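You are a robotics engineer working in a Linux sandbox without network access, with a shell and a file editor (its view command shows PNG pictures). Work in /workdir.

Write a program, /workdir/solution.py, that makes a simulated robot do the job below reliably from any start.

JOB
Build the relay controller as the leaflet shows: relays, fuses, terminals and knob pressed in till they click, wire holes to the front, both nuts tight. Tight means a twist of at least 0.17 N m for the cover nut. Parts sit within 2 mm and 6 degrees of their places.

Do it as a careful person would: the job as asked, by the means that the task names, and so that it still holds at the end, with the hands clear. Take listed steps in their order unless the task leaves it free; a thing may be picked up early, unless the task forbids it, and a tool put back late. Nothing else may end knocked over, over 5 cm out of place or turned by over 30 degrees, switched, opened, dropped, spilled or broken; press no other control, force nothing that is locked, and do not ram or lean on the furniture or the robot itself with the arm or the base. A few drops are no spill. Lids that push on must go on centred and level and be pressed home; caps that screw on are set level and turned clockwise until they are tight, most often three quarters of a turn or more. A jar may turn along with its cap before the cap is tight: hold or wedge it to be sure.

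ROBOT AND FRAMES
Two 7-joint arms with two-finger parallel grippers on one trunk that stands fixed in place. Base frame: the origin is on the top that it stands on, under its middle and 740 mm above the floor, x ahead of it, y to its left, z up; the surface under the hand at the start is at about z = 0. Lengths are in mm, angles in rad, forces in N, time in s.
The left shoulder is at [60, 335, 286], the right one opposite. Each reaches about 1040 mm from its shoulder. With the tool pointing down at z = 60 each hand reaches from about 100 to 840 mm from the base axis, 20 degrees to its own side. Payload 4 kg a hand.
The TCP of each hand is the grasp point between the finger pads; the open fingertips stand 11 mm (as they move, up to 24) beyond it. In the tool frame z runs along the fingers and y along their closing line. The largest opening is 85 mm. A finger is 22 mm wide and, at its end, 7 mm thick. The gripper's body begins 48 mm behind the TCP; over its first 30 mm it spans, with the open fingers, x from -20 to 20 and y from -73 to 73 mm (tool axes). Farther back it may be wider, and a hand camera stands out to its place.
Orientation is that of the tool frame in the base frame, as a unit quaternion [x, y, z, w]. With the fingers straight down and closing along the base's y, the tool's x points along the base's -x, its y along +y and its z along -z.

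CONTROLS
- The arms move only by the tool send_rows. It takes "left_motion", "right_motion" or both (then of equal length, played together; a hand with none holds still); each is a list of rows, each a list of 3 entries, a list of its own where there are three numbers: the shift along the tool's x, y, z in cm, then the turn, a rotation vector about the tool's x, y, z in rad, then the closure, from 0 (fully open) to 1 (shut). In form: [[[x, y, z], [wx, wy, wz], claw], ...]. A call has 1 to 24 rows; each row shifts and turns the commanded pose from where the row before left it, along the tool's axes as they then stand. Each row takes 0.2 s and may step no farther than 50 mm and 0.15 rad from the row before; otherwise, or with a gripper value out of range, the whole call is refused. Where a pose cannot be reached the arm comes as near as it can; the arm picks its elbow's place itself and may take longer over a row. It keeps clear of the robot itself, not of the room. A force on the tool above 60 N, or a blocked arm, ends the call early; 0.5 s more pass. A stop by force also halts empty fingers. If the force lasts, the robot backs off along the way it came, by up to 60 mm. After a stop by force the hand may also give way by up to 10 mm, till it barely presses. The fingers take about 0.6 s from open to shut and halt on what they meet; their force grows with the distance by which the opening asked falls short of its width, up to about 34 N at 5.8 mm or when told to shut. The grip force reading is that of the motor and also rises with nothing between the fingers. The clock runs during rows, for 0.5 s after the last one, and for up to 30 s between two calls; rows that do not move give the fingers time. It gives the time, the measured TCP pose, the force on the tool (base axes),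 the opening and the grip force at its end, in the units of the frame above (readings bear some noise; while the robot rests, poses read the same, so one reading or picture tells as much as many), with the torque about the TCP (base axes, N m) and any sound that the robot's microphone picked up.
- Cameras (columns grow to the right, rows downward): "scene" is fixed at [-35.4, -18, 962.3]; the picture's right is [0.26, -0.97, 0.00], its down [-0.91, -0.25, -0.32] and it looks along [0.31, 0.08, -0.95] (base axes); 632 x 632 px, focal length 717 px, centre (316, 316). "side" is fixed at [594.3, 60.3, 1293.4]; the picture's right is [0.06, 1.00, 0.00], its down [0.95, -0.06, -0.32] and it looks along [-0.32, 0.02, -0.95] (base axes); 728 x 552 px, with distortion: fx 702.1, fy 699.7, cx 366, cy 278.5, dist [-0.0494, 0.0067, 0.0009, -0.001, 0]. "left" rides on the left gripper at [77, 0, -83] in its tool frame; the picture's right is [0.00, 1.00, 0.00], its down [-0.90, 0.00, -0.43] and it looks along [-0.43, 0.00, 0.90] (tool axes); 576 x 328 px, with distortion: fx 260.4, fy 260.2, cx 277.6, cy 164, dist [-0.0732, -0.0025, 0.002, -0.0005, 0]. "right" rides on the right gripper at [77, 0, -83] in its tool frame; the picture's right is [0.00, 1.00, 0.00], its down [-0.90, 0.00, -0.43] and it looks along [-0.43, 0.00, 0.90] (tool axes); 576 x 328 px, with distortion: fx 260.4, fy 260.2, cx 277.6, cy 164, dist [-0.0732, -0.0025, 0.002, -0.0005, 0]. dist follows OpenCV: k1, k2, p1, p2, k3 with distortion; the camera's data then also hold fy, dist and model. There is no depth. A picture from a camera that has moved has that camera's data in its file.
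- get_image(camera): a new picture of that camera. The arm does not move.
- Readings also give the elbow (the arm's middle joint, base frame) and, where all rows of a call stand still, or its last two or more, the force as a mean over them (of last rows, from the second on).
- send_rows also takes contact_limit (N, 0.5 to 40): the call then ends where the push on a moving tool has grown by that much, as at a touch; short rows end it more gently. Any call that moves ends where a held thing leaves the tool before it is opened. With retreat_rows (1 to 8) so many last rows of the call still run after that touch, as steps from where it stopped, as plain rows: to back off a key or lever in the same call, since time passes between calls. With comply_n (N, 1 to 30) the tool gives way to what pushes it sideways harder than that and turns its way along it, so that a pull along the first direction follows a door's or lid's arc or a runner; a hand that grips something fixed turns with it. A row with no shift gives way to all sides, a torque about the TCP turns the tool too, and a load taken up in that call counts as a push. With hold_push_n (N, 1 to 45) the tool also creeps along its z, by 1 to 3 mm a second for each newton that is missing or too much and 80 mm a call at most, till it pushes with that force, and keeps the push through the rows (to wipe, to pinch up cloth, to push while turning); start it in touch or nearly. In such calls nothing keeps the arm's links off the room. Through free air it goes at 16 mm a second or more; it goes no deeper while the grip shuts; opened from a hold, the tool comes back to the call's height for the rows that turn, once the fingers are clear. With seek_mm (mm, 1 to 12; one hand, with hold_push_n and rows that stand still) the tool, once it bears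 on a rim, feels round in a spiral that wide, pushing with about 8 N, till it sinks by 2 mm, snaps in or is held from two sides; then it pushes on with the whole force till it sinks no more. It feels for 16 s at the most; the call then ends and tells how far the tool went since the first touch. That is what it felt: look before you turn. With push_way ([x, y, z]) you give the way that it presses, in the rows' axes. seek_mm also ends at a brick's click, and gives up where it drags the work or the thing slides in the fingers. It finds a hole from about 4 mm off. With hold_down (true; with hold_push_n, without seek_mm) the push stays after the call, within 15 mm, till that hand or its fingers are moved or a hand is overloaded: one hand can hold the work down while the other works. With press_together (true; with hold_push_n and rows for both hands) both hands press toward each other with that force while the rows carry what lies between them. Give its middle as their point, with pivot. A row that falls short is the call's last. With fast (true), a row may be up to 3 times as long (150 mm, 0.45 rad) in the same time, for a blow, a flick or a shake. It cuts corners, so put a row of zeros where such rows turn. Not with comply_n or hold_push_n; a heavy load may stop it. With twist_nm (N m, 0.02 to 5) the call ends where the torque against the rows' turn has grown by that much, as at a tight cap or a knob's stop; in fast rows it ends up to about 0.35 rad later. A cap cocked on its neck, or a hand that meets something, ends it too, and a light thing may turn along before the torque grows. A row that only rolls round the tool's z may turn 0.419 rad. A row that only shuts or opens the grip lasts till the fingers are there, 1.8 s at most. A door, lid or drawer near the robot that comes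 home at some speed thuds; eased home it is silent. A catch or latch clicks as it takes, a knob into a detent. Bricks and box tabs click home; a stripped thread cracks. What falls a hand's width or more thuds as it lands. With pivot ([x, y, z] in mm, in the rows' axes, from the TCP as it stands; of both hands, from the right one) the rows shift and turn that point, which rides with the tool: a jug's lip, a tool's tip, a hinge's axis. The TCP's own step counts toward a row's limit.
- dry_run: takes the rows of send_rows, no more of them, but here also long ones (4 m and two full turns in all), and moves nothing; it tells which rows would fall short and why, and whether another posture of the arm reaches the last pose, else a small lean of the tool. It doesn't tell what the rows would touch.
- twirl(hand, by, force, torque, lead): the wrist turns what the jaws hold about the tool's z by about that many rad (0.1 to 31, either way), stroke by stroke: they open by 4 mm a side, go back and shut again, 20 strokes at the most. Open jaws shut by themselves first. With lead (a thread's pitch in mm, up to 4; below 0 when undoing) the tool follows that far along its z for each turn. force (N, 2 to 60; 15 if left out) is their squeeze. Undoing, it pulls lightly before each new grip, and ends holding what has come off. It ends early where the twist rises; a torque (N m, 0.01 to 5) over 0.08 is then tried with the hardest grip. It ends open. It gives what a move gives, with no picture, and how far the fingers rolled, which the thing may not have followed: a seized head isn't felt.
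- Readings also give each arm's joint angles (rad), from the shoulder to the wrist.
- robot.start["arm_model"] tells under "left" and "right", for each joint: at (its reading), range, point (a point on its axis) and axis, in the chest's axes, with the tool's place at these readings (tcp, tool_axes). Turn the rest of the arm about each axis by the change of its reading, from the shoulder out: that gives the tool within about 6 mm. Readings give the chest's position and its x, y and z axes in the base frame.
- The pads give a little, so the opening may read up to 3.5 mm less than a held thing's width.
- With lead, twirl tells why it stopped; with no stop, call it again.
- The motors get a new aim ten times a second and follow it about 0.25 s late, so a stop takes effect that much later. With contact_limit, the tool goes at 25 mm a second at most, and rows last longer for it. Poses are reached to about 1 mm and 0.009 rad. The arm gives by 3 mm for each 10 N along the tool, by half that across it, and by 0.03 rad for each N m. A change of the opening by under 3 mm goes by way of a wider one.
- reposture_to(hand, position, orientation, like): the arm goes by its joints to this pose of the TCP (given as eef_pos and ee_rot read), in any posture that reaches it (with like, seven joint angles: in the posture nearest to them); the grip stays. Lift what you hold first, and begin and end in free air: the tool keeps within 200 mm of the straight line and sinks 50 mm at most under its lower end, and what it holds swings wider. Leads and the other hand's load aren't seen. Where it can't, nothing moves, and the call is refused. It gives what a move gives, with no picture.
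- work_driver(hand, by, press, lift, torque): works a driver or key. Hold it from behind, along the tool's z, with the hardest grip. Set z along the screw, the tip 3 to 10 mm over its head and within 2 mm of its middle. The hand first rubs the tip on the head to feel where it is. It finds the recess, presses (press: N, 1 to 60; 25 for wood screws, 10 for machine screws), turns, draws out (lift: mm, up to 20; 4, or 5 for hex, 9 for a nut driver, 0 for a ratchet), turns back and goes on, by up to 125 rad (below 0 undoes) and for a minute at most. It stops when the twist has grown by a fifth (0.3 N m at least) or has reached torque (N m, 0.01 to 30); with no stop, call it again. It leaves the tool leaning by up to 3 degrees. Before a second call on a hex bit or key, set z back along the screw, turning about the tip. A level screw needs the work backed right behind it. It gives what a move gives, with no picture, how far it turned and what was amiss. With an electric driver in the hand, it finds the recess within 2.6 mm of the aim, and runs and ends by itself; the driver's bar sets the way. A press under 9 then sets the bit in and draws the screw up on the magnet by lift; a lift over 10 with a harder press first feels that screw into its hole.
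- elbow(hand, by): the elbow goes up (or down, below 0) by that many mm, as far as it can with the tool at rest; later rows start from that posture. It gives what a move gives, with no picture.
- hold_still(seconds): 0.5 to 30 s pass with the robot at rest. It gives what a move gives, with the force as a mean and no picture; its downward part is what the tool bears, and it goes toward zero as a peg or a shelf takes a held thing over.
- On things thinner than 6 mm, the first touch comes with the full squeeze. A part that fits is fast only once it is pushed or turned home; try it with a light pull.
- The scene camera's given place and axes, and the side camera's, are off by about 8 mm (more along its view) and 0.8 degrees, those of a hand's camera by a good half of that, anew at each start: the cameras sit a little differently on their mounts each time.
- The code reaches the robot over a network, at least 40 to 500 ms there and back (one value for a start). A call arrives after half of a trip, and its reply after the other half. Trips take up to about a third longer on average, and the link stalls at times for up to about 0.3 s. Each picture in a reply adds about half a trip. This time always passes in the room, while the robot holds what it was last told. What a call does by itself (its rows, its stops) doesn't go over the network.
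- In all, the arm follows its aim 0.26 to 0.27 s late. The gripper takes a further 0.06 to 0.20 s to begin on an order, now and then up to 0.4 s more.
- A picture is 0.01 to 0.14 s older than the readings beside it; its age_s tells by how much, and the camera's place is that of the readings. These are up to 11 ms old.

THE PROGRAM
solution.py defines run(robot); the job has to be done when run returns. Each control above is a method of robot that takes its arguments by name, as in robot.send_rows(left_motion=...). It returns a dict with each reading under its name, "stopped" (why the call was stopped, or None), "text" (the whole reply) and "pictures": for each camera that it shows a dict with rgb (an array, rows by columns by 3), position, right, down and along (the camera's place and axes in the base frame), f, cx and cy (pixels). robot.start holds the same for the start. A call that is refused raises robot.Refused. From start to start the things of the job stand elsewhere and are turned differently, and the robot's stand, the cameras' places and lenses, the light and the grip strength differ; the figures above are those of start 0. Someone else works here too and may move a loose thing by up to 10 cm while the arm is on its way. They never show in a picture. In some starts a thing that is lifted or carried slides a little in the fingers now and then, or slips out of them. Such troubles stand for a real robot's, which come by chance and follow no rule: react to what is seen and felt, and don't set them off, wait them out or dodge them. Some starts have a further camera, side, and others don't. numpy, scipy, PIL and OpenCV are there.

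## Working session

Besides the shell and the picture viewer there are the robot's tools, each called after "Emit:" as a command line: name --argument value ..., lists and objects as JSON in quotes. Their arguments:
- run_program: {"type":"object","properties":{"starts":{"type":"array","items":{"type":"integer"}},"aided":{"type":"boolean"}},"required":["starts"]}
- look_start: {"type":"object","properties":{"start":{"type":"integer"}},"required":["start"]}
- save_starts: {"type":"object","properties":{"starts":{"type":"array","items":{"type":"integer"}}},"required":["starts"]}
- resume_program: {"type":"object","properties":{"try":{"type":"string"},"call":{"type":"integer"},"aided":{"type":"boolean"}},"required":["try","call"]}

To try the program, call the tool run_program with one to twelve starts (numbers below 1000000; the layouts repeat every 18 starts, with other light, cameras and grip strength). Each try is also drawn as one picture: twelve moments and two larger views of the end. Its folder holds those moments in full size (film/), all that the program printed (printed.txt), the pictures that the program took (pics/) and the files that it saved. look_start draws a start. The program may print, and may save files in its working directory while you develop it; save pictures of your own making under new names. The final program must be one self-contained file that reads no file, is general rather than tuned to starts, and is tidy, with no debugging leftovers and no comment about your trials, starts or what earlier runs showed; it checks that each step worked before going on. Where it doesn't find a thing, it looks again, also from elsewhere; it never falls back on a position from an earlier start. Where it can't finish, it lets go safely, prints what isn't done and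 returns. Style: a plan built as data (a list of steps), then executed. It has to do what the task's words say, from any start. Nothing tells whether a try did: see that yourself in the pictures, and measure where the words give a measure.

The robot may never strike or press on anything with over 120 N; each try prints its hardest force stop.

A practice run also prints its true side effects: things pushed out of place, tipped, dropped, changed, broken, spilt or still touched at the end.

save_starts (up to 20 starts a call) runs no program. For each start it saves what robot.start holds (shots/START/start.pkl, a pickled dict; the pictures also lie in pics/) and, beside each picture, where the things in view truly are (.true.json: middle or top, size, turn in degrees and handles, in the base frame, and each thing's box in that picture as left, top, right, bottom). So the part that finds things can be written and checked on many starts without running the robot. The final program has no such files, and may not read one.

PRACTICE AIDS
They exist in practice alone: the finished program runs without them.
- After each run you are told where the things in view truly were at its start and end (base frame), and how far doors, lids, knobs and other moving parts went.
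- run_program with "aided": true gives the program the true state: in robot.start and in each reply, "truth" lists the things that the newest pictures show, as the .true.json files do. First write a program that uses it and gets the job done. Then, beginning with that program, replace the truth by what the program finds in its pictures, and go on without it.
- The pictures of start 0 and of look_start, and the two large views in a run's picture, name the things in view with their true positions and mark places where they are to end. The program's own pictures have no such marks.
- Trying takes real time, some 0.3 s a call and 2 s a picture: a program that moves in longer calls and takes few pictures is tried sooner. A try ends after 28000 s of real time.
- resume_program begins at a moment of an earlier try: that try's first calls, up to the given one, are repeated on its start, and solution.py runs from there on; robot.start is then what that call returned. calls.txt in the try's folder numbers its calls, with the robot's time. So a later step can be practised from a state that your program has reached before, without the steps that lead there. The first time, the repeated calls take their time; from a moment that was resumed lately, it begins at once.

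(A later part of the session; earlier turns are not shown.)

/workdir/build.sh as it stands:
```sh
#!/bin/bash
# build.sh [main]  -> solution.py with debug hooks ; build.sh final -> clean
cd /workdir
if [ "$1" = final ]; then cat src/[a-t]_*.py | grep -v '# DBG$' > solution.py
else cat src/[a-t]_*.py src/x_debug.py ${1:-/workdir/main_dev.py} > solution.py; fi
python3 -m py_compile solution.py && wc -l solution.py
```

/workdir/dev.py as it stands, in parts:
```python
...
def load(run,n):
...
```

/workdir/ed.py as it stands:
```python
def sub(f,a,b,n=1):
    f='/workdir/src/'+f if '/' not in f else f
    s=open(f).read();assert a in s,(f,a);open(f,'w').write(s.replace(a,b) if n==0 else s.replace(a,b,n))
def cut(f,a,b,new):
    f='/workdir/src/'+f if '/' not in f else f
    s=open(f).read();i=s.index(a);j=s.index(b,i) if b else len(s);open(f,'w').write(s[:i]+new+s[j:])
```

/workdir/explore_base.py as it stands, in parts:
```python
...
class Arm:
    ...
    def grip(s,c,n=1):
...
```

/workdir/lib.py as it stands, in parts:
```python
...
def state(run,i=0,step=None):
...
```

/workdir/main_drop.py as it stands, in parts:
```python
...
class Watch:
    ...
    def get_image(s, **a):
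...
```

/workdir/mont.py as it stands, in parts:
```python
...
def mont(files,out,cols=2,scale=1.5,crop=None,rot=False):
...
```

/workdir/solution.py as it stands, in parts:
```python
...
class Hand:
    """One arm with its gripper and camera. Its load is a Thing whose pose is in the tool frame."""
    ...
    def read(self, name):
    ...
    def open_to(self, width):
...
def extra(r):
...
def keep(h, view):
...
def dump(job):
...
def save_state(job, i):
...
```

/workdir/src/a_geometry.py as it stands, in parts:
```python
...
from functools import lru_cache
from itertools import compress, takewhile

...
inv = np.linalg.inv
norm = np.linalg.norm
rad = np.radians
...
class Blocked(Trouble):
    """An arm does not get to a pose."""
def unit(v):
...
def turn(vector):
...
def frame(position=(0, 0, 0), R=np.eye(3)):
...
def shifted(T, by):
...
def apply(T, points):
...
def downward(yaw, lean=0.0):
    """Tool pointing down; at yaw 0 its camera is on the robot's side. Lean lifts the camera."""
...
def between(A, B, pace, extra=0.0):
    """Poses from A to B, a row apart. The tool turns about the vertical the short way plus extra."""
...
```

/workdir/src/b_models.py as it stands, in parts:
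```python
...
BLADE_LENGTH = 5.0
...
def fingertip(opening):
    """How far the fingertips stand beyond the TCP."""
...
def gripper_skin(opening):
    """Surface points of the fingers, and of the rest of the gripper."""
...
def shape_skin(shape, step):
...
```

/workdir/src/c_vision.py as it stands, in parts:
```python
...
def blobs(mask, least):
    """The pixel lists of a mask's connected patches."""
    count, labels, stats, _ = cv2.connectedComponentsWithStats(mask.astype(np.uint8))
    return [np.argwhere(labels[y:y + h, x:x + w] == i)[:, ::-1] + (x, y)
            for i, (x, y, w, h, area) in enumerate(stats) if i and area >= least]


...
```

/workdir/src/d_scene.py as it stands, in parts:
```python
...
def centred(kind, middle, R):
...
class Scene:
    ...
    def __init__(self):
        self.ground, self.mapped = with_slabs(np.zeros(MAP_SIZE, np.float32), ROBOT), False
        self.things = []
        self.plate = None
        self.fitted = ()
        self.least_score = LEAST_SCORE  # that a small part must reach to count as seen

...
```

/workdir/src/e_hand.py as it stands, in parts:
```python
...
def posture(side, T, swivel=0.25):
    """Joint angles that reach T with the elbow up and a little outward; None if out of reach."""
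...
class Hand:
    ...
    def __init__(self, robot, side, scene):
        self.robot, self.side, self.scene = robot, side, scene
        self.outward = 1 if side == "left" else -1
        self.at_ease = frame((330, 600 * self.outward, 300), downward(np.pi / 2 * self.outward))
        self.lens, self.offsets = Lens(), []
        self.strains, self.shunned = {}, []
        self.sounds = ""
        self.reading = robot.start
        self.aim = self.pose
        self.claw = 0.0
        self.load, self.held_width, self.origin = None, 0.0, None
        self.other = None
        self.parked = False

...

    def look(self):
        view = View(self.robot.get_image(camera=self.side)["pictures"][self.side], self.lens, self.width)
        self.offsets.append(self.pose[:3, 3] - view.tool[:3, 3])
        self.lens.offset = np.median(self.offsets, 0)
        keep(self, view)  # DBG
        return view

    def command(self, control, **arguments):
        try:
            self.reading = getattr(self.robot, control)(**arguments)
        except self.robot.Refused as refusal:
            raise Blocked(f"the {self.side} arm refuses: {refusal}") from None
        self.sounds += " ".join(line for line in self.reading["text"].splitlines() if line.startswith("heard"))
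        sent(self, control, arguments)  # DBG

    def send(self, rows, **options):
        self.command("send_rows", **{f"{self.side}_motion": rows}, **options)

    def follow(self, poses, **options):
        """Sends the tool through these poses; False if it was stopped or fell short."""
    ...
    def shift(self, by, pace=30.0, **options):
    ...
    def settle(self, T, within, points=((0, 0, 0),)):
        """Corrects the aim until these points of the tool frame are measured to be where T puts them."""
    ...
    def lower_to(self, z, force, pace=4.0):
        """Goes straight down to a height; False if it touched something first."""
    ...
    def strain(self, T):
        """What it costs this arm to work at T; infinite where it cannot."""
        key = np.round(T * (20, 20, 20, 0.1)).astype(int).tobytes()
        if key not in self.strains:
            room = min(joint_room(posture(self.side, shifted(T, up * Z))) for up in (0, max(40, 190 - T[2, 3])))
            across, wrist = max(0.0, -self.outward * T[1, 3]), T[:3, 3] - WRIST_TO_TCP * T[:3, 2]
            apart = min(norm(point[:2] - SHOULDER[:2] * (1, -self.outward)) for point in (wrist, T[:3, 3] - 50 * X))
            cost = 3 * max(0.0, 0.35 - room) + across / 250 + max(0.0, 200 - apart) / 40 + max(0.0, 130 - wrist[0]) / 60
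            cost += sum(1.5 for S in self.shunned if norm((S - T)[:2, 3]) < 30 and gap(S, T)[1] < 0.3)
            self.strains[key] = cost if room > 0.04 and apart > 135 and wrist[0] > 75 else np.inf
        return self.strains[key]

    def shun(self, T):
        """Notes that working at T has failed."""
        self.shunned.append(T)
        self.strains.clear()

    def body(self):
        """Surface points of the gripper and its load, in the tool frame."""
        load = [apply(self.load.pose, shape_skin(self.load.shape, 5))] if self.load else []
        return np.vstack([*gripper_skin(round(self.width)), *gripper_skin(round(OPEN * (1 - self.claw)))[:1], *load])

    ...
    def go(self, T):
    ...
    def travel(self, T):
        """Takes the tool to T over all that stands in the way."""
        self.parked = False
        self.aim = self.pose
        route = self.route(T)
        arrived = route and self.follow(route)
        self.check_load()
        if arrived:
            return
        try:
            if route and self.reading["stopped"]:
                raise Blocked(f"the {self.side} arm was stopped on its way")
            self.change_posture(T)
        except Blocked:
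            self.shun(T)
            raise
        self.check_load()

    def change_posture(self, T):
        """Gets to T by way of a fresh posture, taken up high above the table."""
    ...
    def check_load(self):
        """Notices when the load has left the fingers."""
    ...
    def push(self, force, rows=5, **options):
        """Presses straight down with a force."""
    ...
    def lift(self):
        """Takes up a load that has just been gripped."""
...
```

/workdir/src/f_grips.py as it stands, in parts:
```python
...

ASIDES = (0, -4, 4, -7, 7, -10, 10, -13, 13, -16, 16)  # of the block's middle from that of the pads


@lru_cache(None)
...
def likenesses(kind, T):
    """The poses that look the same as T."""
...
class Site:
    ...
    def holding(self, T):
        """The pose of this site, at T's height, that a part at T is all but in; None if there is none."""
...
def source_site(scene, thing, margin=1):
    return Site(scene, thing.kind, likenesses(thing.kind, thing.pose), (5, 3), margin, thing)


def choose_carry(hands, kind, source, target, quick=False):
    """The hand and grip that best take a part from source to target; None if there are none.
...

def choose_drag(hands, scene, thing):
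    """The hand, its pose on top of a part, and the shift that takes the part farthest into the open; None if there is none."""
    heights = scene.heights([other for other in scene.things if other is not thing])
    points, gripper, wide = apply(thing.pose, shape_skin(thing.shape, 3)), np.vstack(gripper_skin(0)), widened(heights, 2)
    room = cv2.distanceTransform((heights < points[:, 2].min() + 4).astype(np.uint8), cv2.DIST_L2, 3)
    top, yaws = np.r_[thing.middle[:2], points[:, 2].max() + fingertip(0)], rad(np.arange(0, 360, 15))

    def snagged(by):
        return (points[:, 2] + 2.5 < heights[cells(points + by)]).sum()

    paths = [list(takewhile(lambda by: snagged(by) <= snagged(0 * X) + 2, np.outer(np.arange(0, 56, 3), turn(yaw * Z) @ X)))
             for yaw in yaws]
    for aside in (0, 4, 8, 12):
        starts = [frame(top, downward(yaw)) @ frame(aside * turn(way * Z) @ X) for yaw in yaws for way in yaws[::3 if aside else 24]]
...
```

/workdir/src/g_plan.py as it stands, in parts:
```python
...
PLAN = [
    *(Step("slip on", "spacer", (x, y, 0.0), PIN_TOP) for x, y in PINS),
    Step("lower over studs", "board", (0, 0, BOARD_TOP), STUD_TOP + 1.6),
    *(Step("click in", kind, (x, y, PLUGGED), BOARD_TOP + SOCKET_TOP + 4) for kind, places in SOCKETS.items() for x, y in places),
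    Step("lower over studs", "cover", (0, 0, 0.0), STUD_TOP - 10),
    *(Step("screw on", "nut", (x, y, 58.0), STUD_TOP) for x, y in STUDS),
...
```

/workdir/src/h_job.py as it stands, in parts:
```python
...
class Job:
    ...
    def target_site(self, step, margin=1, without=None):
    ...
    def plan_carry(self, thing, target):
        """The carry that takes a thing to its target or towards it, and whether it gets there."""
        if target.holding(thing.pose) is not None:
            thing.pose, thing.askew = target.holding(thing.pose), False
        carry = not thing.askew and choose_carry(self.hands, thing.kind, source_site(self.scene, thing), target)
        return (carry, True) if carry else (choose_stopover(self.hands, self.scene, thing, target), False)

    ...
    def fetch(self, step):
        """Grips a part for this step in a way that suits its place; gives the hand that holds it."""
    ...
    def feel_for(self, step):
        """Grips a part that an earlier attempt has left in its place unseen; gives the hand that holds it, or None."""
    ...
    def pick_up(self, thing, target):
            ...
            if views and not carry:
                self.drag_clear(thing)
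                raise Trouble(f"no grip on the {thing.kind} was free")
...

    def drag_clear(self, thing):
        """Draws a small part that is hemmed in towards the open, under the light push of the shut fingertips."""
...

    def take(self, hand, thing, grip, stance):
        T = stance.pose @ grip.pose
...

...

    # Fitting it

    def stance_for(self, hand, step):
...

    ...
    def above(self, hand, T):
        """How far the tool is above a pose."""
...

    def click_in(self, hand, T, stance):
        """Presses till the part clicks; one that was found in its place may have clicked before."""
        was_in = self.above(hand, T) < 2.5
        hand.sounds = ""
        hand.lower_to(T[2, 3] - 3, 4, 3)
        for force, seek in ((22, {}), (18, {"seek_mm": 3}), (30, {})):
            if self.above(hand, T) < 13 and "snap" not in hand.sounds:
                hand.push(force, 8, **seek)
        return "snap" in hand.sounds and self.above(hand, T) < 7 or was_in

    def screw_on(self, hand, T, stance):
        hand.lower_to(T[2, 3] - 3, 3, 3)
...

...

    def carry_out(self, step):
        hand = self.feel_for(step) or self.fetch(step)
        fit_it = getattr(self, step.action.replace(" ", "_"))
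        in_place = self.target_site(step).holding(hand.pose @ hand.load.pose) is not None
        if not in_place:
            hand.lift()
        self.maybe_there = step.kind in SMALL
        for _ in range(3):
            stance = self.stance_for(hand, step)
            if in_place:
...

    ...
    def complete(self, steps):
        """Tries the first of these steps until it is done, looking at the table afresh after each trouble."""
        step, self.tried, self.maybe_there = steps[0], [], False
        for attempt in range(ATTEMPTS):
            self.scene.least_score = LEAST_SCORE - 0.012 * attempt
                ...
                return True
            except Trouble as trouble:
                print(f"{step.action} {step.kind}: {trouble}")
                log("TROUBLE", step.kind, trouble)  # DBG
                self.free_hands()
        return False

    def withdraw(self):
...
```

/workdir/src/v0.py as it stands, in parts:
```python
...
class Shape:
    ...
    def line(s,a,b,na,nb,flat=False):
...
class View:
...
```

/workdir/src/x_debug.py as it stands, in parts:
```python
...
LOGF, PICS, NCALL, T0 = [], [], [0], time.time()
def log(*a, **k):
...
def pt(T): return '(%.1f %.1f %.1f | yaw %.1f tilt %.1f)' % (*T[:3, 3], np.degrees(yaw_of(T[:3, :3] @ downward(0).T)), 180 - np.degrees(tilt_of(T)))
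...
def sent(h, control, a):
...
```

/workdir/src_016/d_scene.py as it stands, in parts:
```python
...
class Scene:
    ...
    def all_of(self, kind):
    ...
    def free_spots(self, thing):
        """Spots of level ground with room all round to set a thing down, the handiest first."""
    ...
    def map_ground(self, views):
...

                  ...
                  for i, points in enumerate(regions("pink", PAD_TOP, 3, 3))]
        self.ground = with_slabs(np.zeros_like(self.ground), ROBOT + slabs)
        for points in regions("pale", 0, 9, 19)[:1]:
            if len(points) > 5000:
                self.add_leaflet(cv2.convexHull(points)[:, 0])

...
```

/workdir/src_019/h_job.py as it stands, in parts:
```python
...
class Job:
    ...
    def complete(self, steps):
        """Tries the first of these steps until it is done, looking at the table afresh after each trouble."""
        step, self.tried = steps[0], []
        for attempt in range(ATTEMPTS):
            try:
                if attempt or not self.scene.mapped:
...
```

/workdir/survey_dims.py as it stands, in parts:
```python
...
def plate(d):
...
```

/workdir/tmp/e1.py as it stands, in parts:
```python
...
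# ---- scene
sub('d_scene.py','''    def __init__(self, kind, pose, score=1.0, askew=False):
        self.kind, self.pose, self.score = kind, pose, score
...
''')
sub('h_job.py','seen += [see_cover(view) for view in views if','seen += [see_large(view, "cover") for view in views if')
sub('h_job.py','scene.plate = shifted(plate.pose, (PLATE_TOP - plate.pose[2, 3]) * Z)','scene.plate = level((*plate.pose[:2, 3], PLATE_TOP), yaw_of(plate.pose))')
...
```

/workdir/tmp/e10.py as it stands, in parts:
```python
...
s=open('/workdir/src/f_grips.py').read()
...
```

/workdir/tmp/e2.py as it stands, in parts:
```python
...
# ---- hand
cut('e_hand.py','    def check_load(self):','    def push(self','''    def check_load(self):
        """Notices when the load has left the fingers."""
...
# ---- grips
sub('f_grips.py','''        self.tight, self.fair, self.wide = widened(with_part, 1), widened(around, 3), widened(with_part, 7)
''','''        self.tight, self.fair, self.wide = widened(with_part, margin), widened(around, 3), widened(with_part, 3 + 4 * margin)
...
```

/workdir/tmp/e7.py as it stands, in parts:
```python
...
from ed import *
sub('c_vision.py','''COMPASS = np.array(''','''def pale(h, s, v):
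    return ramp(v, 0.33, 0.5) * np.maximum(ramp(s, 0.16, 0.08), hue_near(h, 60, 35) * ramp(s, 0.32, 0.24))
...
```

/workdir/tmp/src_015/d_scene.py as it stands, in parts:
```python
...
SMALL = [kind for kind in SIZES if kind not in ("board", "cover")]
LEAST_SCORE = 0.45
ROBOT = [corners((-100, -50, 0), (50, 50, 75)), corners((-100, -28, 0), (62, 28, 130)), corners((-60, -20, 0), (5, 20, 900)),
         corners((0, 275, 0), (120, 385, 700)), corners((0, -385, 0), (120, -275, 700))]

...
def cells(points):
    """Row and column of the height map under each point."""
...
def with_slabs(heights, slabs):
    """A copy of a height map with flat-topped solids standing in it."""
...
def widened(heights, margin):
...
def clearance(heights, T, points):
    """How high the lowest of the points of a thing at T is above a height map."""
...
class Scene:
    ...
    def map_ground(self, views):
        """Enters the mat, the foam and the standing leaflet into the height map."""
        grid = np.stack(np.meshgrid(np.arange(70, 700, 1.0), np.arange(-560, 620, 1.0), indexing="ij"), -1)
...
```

```bash
cd /workdir; ls -la runs/*/pics.pkl | awk '{print $9}' | tr '\n' ' '; python3 - <<'E'
from ed import *
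# 1 wall
sub('d_scene.py','LEAST_SCORE = 0.4\n','LEAST_SCORE = 0.4\nFREE_DEPTH = 385  # of the table behind the plate; the wall may come right after it\n')
sub('d_scene.py','"""Enters the mat, the foam and the standing leaflet into the height map."""','"""Enters the mat, the foam, the standing leaflet and the wall into the height map."""')
sub('d_scene.py','''        self.ground = with_slabs(np.zeros_like(self.ground), ROBOT + slabs)
''','''        self.ground = with_slabs(np.zeros_like(self.ground), ROBOT + slabs)
        self.ground[cells(self.plate[:3, 3] + FREE_DEPTH * X)[0]:] = 2000
''')
# 2 clicks
sub('d_scene.py','''        self.least_score = LEAST_SCORE  #''','''        self.clicked = False  # the present part has been heard to click
        self.least_score = LEAST_SCORE  #''')
sub('e_hand.py','        self.sounds = ""\n','')
sub('e_hand.py','View(self.robot.get_image(camera=self.side)["pictures"]','View(self.call("get_image", camera=self.side)["pictures"]')
cut('e_hand.py','    def command(','    def send(','''    def command(self, control, **arguments):
        self.reading = self.call(control, **arguments)
        sent(self, control, arguments)  # DBG

''')
sub('e_hand.py','    def look(self):','''    def call(self, control, **arguments):
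        try:
            reply = getattr(self.robot, control)(**arguments)
        except self.robot.Refused as refusal:
            raise Blocked(f"the {self.side} arm refuses: {refusal}") from None
        self.scene.clicked |= any(line.startswith("heard") and "snap" in line for line in reply["text"].splitlines())
        return reply

    def look(self):''')
cut('h_job.py','    def click_in(','    def screw_on(','''    def click_in(self, hand, T, stance):
        """Presses till the part clicks; one that is found in its place may have clicked at an earlier attempt."""
        self.scene.clicked &= self.above(hand, T) < 2.5
        hand.lower_to(T[2, 3] - 3, 4, 3)
        for force, seek in ((22, {}), (18, {"seek_mm": 3}), (30, {})):
            if self.above(hand, T) < 13 and not self.scene.clicked:
                hand.push(force, 8, **seek)
        self.scene.clicked &= self.above(hand, T) < 7
        return self.scene.clicked

''')
cut('h_job.py','    def carry_out(','        self.maybe_there = step.kind in SMALL','''    def carry_out(self, step):
        felt = self.feel_for(step)
        hand, fit_it = felt or self.fetch(step), getattr(self, step.action.replace(" ", "_"))
        in_place = self.target_site(step).holding(hand.pose @ hand.load.pose) is not None
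        if in_place:
            hand.origin = self.spare_stance(hand)
        else:
            hand.lift()
''')
sub('h_job.py','''        self.maybe_there = step.kind in SMALL
        for _ in range(3):''','''        self.maybe_there = step.kind in SMALL
        for _ in range(1 if felt else 3):''')
sub('h_job.py','''    # Fitting it
''','''    def spare_stance(self, hand):
        """Where to set down a load that has been gripped in its place, should it not go in."""
        for spot in self.scene.free_spots(hand.load, hand.pose[1, 3]):
            pose = frame(spot, hand.origin.pose[:3, :3])
            if hand.strain(pose @ inv(hand.load.pose)) < 2:
                return hand.origin._replace(pose=pose)
        return hand.origin

    # Fitting it
''')
sub('h_job.py','''        step, self.tried, self.maybe_there = steps[0], [], False
''','''        step, self.tried = steps[0], []
        self.maybe_there = self.scene.clicked = False
''')
# 3 wider opening for askew parts
sub('f_grips.py','likenesses(thing.kind, thing.pose), (5, 3), margin, thing)','likenesses(thing.kind, thing.pose), (8, 5, 3) if thing.askew else (5, 3), margin, thing)')
cut('h_job.py','        if target.holding(thing.pose) is not None:\n            thing.pose, thing.askew','        return (carry, True)','''        held = target.holding(thing.pose)
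        thing.pose = thing.pose if held is None else held
        known = held is not None or not thing.askew
        carry = known and choose_carry(self.hands, thing.kind, source_site(self.scene, thing), target)
''')
# 4 nudge
cut('f_grips.py','def choose_drag(',None,'''def choose_nudge(hands, scene, thing):
    """The hand, its pose with shut fingers beside a part, and the shift that best takes the part into the open;
    None if there is none."""
    heights = scene.heights([other for other in scene.things if other is not thing])
    points, gripper, wide = apply(thing.pose, shape_skin(thing.shape, 3)), np.vstack(gripper_skin(0)), widened(heights, 2)
    low, top, nudges = points[:, 2].min(), points[:, 2].max(), []
    room = cv2.distanceTransform((heights < low + 4).astype(np.uint8), cv2.DIST_L2, 3)

    def snagged(by):
        return (points[:, 2] + 2.5 < heights[cells(points + by)]).sum()

    for yaw in rad(np.arange(0, 360, 7.5)):
        way, across, _ = turn(yaw * Z).T
        path = list(takewhile(lambda by: snagged(by) <= snagged(0 * way) + 2, np.outer(np.arange(0, 121, 4), way)))
        behind = thing.middle + (((points - thing.middle) @ way).min() - NUDGE_GAP) * way
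        for hand, quarter, aside, z in product(hands, range(4), (0, 4, -4), (low + 3, top - 4)):
            tips = behind - (7.3 if quarter % 2 else 11) * way + aside * across
            T = frame((*tips[:2], z + fingertip(0)), downward(yaw + quarter * np.pi / 2))
            if len(path) > 2 and hand.strain(T) < 2 and clearance(wide, T, gripper) > 1:
                for by in takewhile(lambda by: clearance(wide, shifted(T, by + NUDGE_GAP * way), gripper) > 1, path[2:]):
                    merit = min(room[cells(thing.middle + by)], 35) - 0.1 * norm(by) - 3 * hand.strain(T) - abs(aside) / 4
                    nudges.append((merit, hand, T, by + NUDGE_GAP * way))
    return max(nudges, key=lambda nudge: nudge[0])[1:] if nudges else None
''')
sub('f_grips.py',"ASIDES = (0, -4, 4, -7, 7, -10, 10, -13, 13, -16, 16)  # of the block's middle from that of the pads\n","ASIDES = (0, -4, 4, -7, 7, -10, 10, -13, 13, -16, 16)  # of the block's middle from that of the pads\nNUDGE_GAP = BLADE_LENGTH + 2  # between a part's body and the fingertips that come down to nudge it\n")
sub('a_geometry.py','import compress, takewhile','import compress, product, takewhile')
cut('h_job.py','    def drag_clear(','    def take(','''    def nudge_clear(self, thing):
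        """Pushes a small part that is hemmed in out into the open, with the shut fingertips."""
        nudge = thing.kind in SMALL and choose_nudge(self.hands, self.scene, thing)
        if nudge:
            hand, T, by = nudge
            log("nudge", hand.side, pt(T), by)  # DBG
            hand.claw = 1.0
            hand.go(shifted(T, 30 * Z))
            hand.settle(shifted(T, 30 * Z), 0.8)
            if hand.lower_to(T[2, 3], 2, 3):
                hand.shift(by, 5, contact_limit=3)
                hand.shift(-3 * unit(by))
            hand.shift(45 * Z, 12)

''')
sub('h_job.py','self.drag_clear(thing)','self.nudge_clear(thing)')
# 5 blocked arm
sub('e_hand.py','sum(1.5 for S in self.shunned if','sum(penalty for S, penalty in self.shunned if')
cut('e_hand.py','    def shun(','    def body(','''    def shun(self, T, penalty=1.5):
        """Notes that working at T has failed."""
        self.shunned.append((T, penalty))
        self.strains.clear()

''')
cut('e_hand.py','        try:\n            if route and self.reading["stopped"]:','        except Blocked:','''        if route and self.reading["stopped"]:
            self.shun(T, np.inf)
            raise Blocked(f"the {self.side} arm was stopped on its way")
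        try:
            self.change_posture(T)
''')
E
./build.sh; sed -n '/def travel/,/def check_load/p' src/e_hand.py
```

```text
runs/007_start0/pics.pkl runs/008_start7/pics.pkl runs/009_start7/pics.pkl runs/011_start0/pics.pkl runs/012_start36/pics.pkl runs/012_start40/pics.pkl runs/013_start37/pics.pkl runs/014_start38/pics.pkl runs/014_start39/pics.pkl runs/014_start41/pics.pkl runs/014_start42/pics.pkl runs/014_start43/pics.pkl runs/014_start44/pics.pkl runs/014_start45/pics.pkl runs/014_start46/pics.pkl runs/015_start37/pics.pkl runs/016_start55/pics.pkl runs/016_start57/pics.pkl runs/016_start65/pics.pkl runs/016_start66/pics.pkl runs/016_start70/pics.pkl runs/016_start71/pics.pkl runs/019_start72/pics.pkl runs/019_start74/pics.pkl runs/019_start78/pics.pkl runs/019_start83/pics.pkl runs/022_start94/pics.pkl runs/023_start114/pics.pkl 2243 solution.py
    def travel(self, T):
        """Takes the tool to T over all that stands in the way."""
        self.parked = False
        self.aim = self.pose
        route = self.route(T)
        arrived = route and self.follow(route)
        self.check_load()
        if arrived:
            return
        if route and self.reading["stopped"]:
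            self.shun(T, np.inf)
            raise Blocked(f"the {self.side} arm was stopped on its way")
        try:
            self.change_posture(T)
        except Blocked:
            self.shun(T)
            raise
        self.check_load()

    def change_posture(self, T):
        """Gets to T by way of a fresh posture, taken up high above the table."""
        self.move(frame((*self.aim[:2, 3], max(self.aim[2, 3], 320)), self.aim[:3, :3]))
        above = frame((*T[:2, 3], max(T[2, 3], 320)), T[:3, :3])
        like = posture(self.side, above, 0.0)
        self.command("reposture_to", hand=self.side, position=above[:3, 3].tolist(),
                     orientation=Rotation.from_matrix(T[:3, :3]).as_quat().tolist(),
                     **({} if like is None else {"like": like.tolist()}))
        self.aim = self.pose
        if not self.move(T):
            raise Blocked(f"the {self.side} arm does not get there")

    def check_load(self):
```

```bash
cd /workdir; python3 - <<'E'
from ed import *
cut('e_hand.py','    def change_posture(','    def check_load(','''    def change_posture(self, T):
        """Gets to T by way of a fresh posture, taken up high above the table and well off the wall."""
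        def aloft(P, back=np.inf):
            return frame((min(P[0, 3], back), P[1, 3], max(P[2, 3], 320)), P[:3, :3])

        self.follow(between(self.aim, aloft(self.aim), 30) + between(aloft(self.aim), aloft(self.aim, 400), 30))
        like = posture(self.side, aloft(T, 400), 0.0)
        self.command("reposture_to", hand=self.side, position=aloft(T, 400)[:3, 3].tolist(),
                     orientation=Rotation.from_matrix(T[:3, :3]).as_quat().tolist(),
                     **({} if like is None else {"like": like.tolist()}))
        self.aim = self.pose
        if not self.follow(between(self.aim, aloft(T), 30) + between(aloft(T), T, 30)):
            raise Blocked(f"the {self.side} arm does not get there")

''')
E
cat > tmp/j.py <<'E'
from lib import *
from multiprocessing import Pool
def wall(S): S.ground[cells(S.plate[:3, 3] + FREE_DEPTH * X)[0]:] = 2000
def a(_):
    job=state('023_start119',8);S=job.scene;wall(S)
    th=S.all_of('blue fuse')[0];th.pose=centred('blue fuse',np.array([338.3,-29.6,12.5]),turn(rad(-3)*Z)@turn(rad(-90)*Y))
    t=time.time();d=choose_nudge(job.hands,S,th);print(d and (d[0].side,pt(d[1]),d[2]),time.time()-t)
    H=S.heights([o for o in S.things if o is not th]);r,c=cells(th.middle);im=np.dstack([np.clip(H*3,0,255).astype(np.uint8)]*3)
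    P=apply(th.pose,shape_skin(th.shape,3));im[cells(P)]=(255,0,0)
    if d: im[cells(P+d[2])]=(0,255,0);F=apply(d[1],gripper_skin(0)[0]);im[cells(F[F[:,2]<d[1][2,3]-20])]=(0,128,255)
    mont([np.ascontiguousarray(im[r-140:r+140,c-140:c+140][::-1,::-1])],'/workdir/tmp/m.png',1,3)
def b(_):
    job=state('023_start121',11);S=job.scene;wall(S)
    th=S.all_of('green terminal')[0]
    for mid,R in (((457,-188,13),turn(rad(14)*Z)@turn(np.pi*X)),((244,28,21),turn(rad(-29)*Z)@turn(rad(90)*Y))):
        th.pose=centred(th.kind,np.array(mid,float),R)
        for k in range(7):
            t=time.time();c,direct=job.plan_carry(th,job.target_site(PLAN[11],without=th))
            if not c: print('none');break
            T=c.leaving.pose@c.grip.pose;T0=c.taking.pose@c.grip.pose
            print(direct,c.hand.side,'%.1f'%c.cost,pt(T0),'->',pt(T),'wrist x %.0f %.0f'%tuple((P[:3,3]-310*P[:3,2])[0] for P in (T0,T)),'%.0fs'%(time.time()-t),flush=True)
            if direct: break
            th.pose=c.leaving.pose
def f(n): return globals()[n](0)
Pool(2).map(f,'ab')
E
python3 tmp/j.py
```

```text
False right 8.2 (452.2 -168.8 32.8 | yaw -76.0 tilt 45.0) -> (464.1 -208.1 33.8 | yaw -75.0 tilt 45.0) wrist x 399 521 23s
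False right 5.6 (458.9 -188.5 42.8 | yaw -75.0 tilt 15.0) -> (312.2 -221.6 42.8 | yaw -120.0 tilt 15.0) wrist x 438 352 14s
True left 3.2 (322.9 -203.2 31.6 | yaw 60.0 tilt 51.0) -> (245.3 177.6 69.9 | yaw 89.7 tilt 39.0) wrist x 443 244 0s
False right 16.5 (244.0 28.0 42.3 | yaw -29.0 tilt 0.0) -> (459.0 -189.0 28.3 | yaw 105.0 tilt 0.0) wrist x 244 459 13s
False right 13.5 (463.6 -206.3 24.9 | yaw -75.0 tilt 45.0) -> (324.6 -209.4 30.9 | yaw -135.0 tilt 45.0) wrist x 520 480 12s
False right 8.5 (327.0 -237.0 34.2 | yaw -45.0 tilt 45.0) -> (306.5 -201.5 35.2 | yaw -75.0 tilt 45.0) wrist x 482 250 8s
False right 6.1 (310.2 -215.4 32.8 | yaw -75.0 tilt 20.0) -> (465.8 -189.0 32.8 | yaw 180.0 tilt 20.0) wrist x 283 572 8s
True left 3.4 (437.3 -189.0 31.6 | yaw 180.0 tilt 51.0) -> (245.3 177.6 69.9 | yaw 89.7 tilt 39.0) wrist x 196 244 0s
```

View /workdir/tmp/m.png

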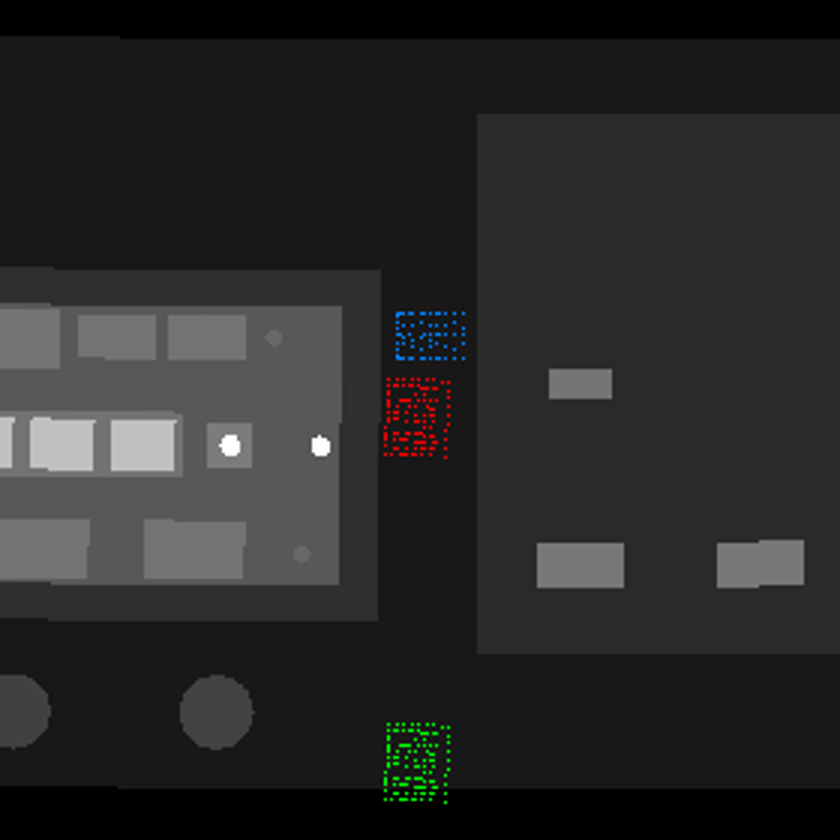

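```bash
cd /workdir; grep -l Traceback runs/0[12]*/log.txt; python3 - <<'E'
from ed import *
sub('c_vision.py','count, labels, stats, _ = cv2','_, labels, stats, _ = cv2')
sub('h_job.py','''            except Trouble as trouble:
                print(f"{step.action}''','''            except (Trouble, ValueError, cv2.error) as trouble:  # the latter two: pictures that cannot be evaluated
                print(f"{step.action}''')
sub('h_job.py','''                log("TROUBLE", step.kind, trouble)  # DBG
''','''                log("TROUBLE", step.kind, trouble, "" if isinstance(trouble, Trouble) else traceback.format_exc())  # DBG
''')
E
./build.sh final; python3 -m pyflakes solution.py 2>&1 | head; python3 - <<'E'
import ast,re,collections
src=open('/workdir/solution.py').read();tree=ast.parse(src)
words=collections.Counter(re.findall(r'[A-Za-z_][A-Za-z_0-9]*',src))
for n in ast.walk(tree):
    if isinstance(n,(ast.FunctionDef,ast.ClassDef)) and words[n.name]<2: print('unused def',n.name)
    if isinstance(n,ast.FunctionDef):
        st={x.id for x in ast.walk(n) if isinstance(x,ast.Name) and isinstance(x.ctx,ast.Store)}|{a.arg for a in n.args.args}
        ld={x.id for x in ast.walk(n) if isinstance(x,ast.Name) and isinstance(x.ctx,ast.Load)}
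        if st-ld-{'_','self'}: print(n.name,st-ld-{'_','self'})
    if isinstance(n,ast.Attribute) and isinstance(n.ctx,ast.Store) and words[n.attr]<2: print('attr',n.attr)
for n in tree.body:
    if isinstance(n,ast.Assign):
        for x in ast.walk(n):
            if isinstance(x,ast.Name) and isinstance(x.ctx,ast.Store) and words[x.id]<2: print('const',x.id)
    if isinstance(n,(ast.Import,ast.ImportFrom)):
        for a in n.names:
            if words[a.asname or a.name]<2: print('import',a.name)
print(max(map(len,src.split('\n'))),[w for w in ('log(','keep(','sent(','DBG','open(') if w in src])
E
cat > main_aim.py <<'E'

plain_approach, plain_lift, DROP = Job.approach, Hand.lift, {}
NAMES = {'controller board': 'board', 'controller cover': 'cover', 'cover nut': 'nut', 'plug-in relay': 'relay'}
TRUE = {}
def drop(hand):
    log('  TEST DROP', hand.load.kind, 'at', pt(hand.pose)); DROP.clear()
    hand.open_to(hand.width + 8); hand.shift(30 * Z); hand.open_to(0); hand.check_load()
def approach(self, hand, step, stance):
    if 'at' in DROP:
        T = frame(apply(self.scene.plate, DROP['at']), hand.pose[:3, :3]); hand.go(shifted(T, 70 * Z)); hand.lower_to(T[2, 3], 3); drop(hand)
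    r = plain_approach(self, hand, step, stance)
    if 'by' in DROP:
        hand.shift(DROP['by'], 10); drop(hand)
    return r
Job.approach = approach
class Watch:
    def __init__(s, robot): s.r, s.kind = robot, None
    def __getattr__(s, name): return getattr(s.r, name)
    def get_image(s, **a):
        r = s.r.get_image(**a)
        if 'heard' in r['text']: log('  PICTURE CALL', extra(r)[:100])
        for t in r.get('truth') or []:
            key = (t['name'], *np.round(np.array(t['centre']) / 3), round(t['tilt'] / 10))
            if NAMES.get(t['name'], t['name']).endswith(s.kind) and key not in TRUE and t['centre'][2] < 100:
                TRUE[key] = 1; log('      truth', t['name'], t['centre'], t['yaw'], t['tilt'])
        return r
def run(robot):
    rng = np.random.default_rng(int(robot.start['left_eef_pos'][0] * 10))
    drops = {i: dict(by=np.r_[rng.uniform(-3, 3, 2), rng.uniform(3, 35)]) for i in [int(rng.choice([6, 7])), 9, int(rng.choice([10, 12])), 16]}
    drops[8] = dict(at=(-4, -101, 42))
    if robot.start['truth'] and any(t['name'] == 'red fuse' and t['centre'][0] < 320 for t in robot.start['truth']): drops[11] = dict(at=(170, -360, 70))
    log('DROPS', drops)
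    robot = Watch(robot)
    job = Job(robot)
    try:
        for i, step in list(enumerate(PLAN)):
            if i: save_state(job, i)
            log('=====', i, step.kind, step.place)
            robot.kind = step.kind; DROP.clear(); DROP.update(drops.get(i, {}))
            if not job.complete(PLAN[i:]):
                log('GIVEN UP', i); print('Not done', i)
                if i < 5 or i == 13: break
        else: log('REACHED END')
        job.withdraw()
    except Exception:
        log(traceback.format_exc())
    dump(job)
E
./build.sh /workdir/main_aim.py; rm -rf src_024; cp -r src src_024
```

```text
runs/013_start37/log.txt
2166 solution.py
python3.13: No module named pyflakes
unused def tilt_of
unused def slip_on
unused def lower_over_studs
lower_over_studs {'stance'}
unused def click_in
click_in {'stance'}
unused def screw_on
screw_on {'stance'}
143 []
2274 solution.py
```

```bash
cd /workdir; ls; cat main_aim.py; cat build.sh; wc -l src/*.py; ls runs 2>/dev/null | tail -5
```

```text
__pycache__
build.sh
dev.py
dims2.py
dims3.py
dims4.py
ed.py
explore_base.py
lib.py
load_off.py
loadpics.py
main_aim.py
main_dev.py
main_drop.py
mont.py
pics
res.sh
runs
shots
show.sh
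solution.py
src
src_016
src_019
src_020
src_023
src_024
start0
summ.py
survey_dims.py
survey_off.py
t.py
t2.py
t3.py
t4.py
t5.py
tmp
truth_tab.py

plain_approach, plain_lift, DROP = Job.approach, Hand.lift, {}
NAMES = {'controller board': 'board', 'controller cover': 'cover', 'cover nut': 'nut', 'plug-in relay': 'relay'}
TRUE = {}
def drop(hand):
    log('  TEST DROP', hand.load.kind, 'at', pt(hand.pose)); DROP.clear()
    hand.open_to(hand.width + 8); hand.shift(30 * Z); hand.open_to(0); hand.check_load()
def approach(self, hand, step, stance):
    if 'at' in DROP:
        T = frame(apply(self.scene.plate, DROP['at']), hand.pose[:3, :3]); hand.go(shifted(T, 70 * Z)); hand.lower_to(T[2, 3], 3); drop(hand)
    r = plain_approach(self, hand, step, stance)
    if 'by' in DROP:
        hand.shift(DROP['by'], 10); drop(hand)
    return r
Job.approach = approach
class Watch:
    def __init__(s, robot): s.r, s.kind = robot, None
    def __getattr__(s, name): return getattr(s.r, name)
    def get_image(s, **a):
        r = s.r.get_image(**a)
        if 'heard' in r['text']: log('  PICTURE CALL', extra(r)[:100])
        for t in r.get('truth') or []:
            key = (t['name'], *np.round(np.array(t['centre']) / 3), round(t['tilt'] / 10))
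            if NAMES.get(t['name'], t['name']).endswith(s.kind) and key not in TRUE and t['centre'][2] < 100:
                TRUE[key] = 1; log('      truth', t['name'], t['centre'], t['yaw'], t['tilt'])
        return r
def run(robot):
    rng = np.random.default_rng(int(robot.start['left_eef_pos'][0] * 10))
    drops = {i: dict(by=np.r_[rng.uniform(-3, 3, 2), rng.uniform(3, 35)]) for i in [int(rng.choice([6, 7])), 9, int(rng.choice([10, 12])), 16]}
    drops[8] = dict(at=(-4, -101, 42))
    if robot.start['truth'] and any(t['name'] == 'red fuse' and t['centre'][0] < 320 for t in robot.start['truth']): drops[11] = dict(at=(170, -360, 70))
    log('DROPS', drops)
    robot = Watch(robot)
    job = Job(robot)
    try:
        for i, step in list(enumerate(PLAN)):
            if i: save_state(job, i)
            log('=====', i, step.kind, step.place)
            robot.kind = step.kind; DROP.clear(); DROP.update(drops.get(i, {}))
            if not job.complete(PLAN[i:]):
                log('GIVEN UP', i); print('Not done', i)
                if i < 5 or i == 13: break
        else: log('REACHED END')
        job.withdraw()
    except Exception:
        log(traceback.format_exc())
    dump(job)
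#!/bin/bash
# build.sh [main]  -> solution.py with debug hooks ; build.sh final -> clean
cd /workdir
if [ "$1" = final ]; then cat src/[a-t]_*.py | grep -v '# DBG$' > solution.py
else cat src/[a-t]_*.py src/x_debug.py ${1:-/workdir/main_dev.py} > solution.py; fi
python3 -m py_compile solution.py && wc -l solution.py
   107 src/a_geometry.py
   244 src/b_models.py
   331 src/c_vision.py
   441 src/d_scene.py
   256 src/e_hand.py
   202 src/f_grips.py
    18 src/g_plan.py
   574 src/h_job.py
    12 src/i_run.py
   104 src/v0.py
    42 src/x_debug.py
  2331 total
023_start115
023_start116
023_start119
023_start121
023_start123
```

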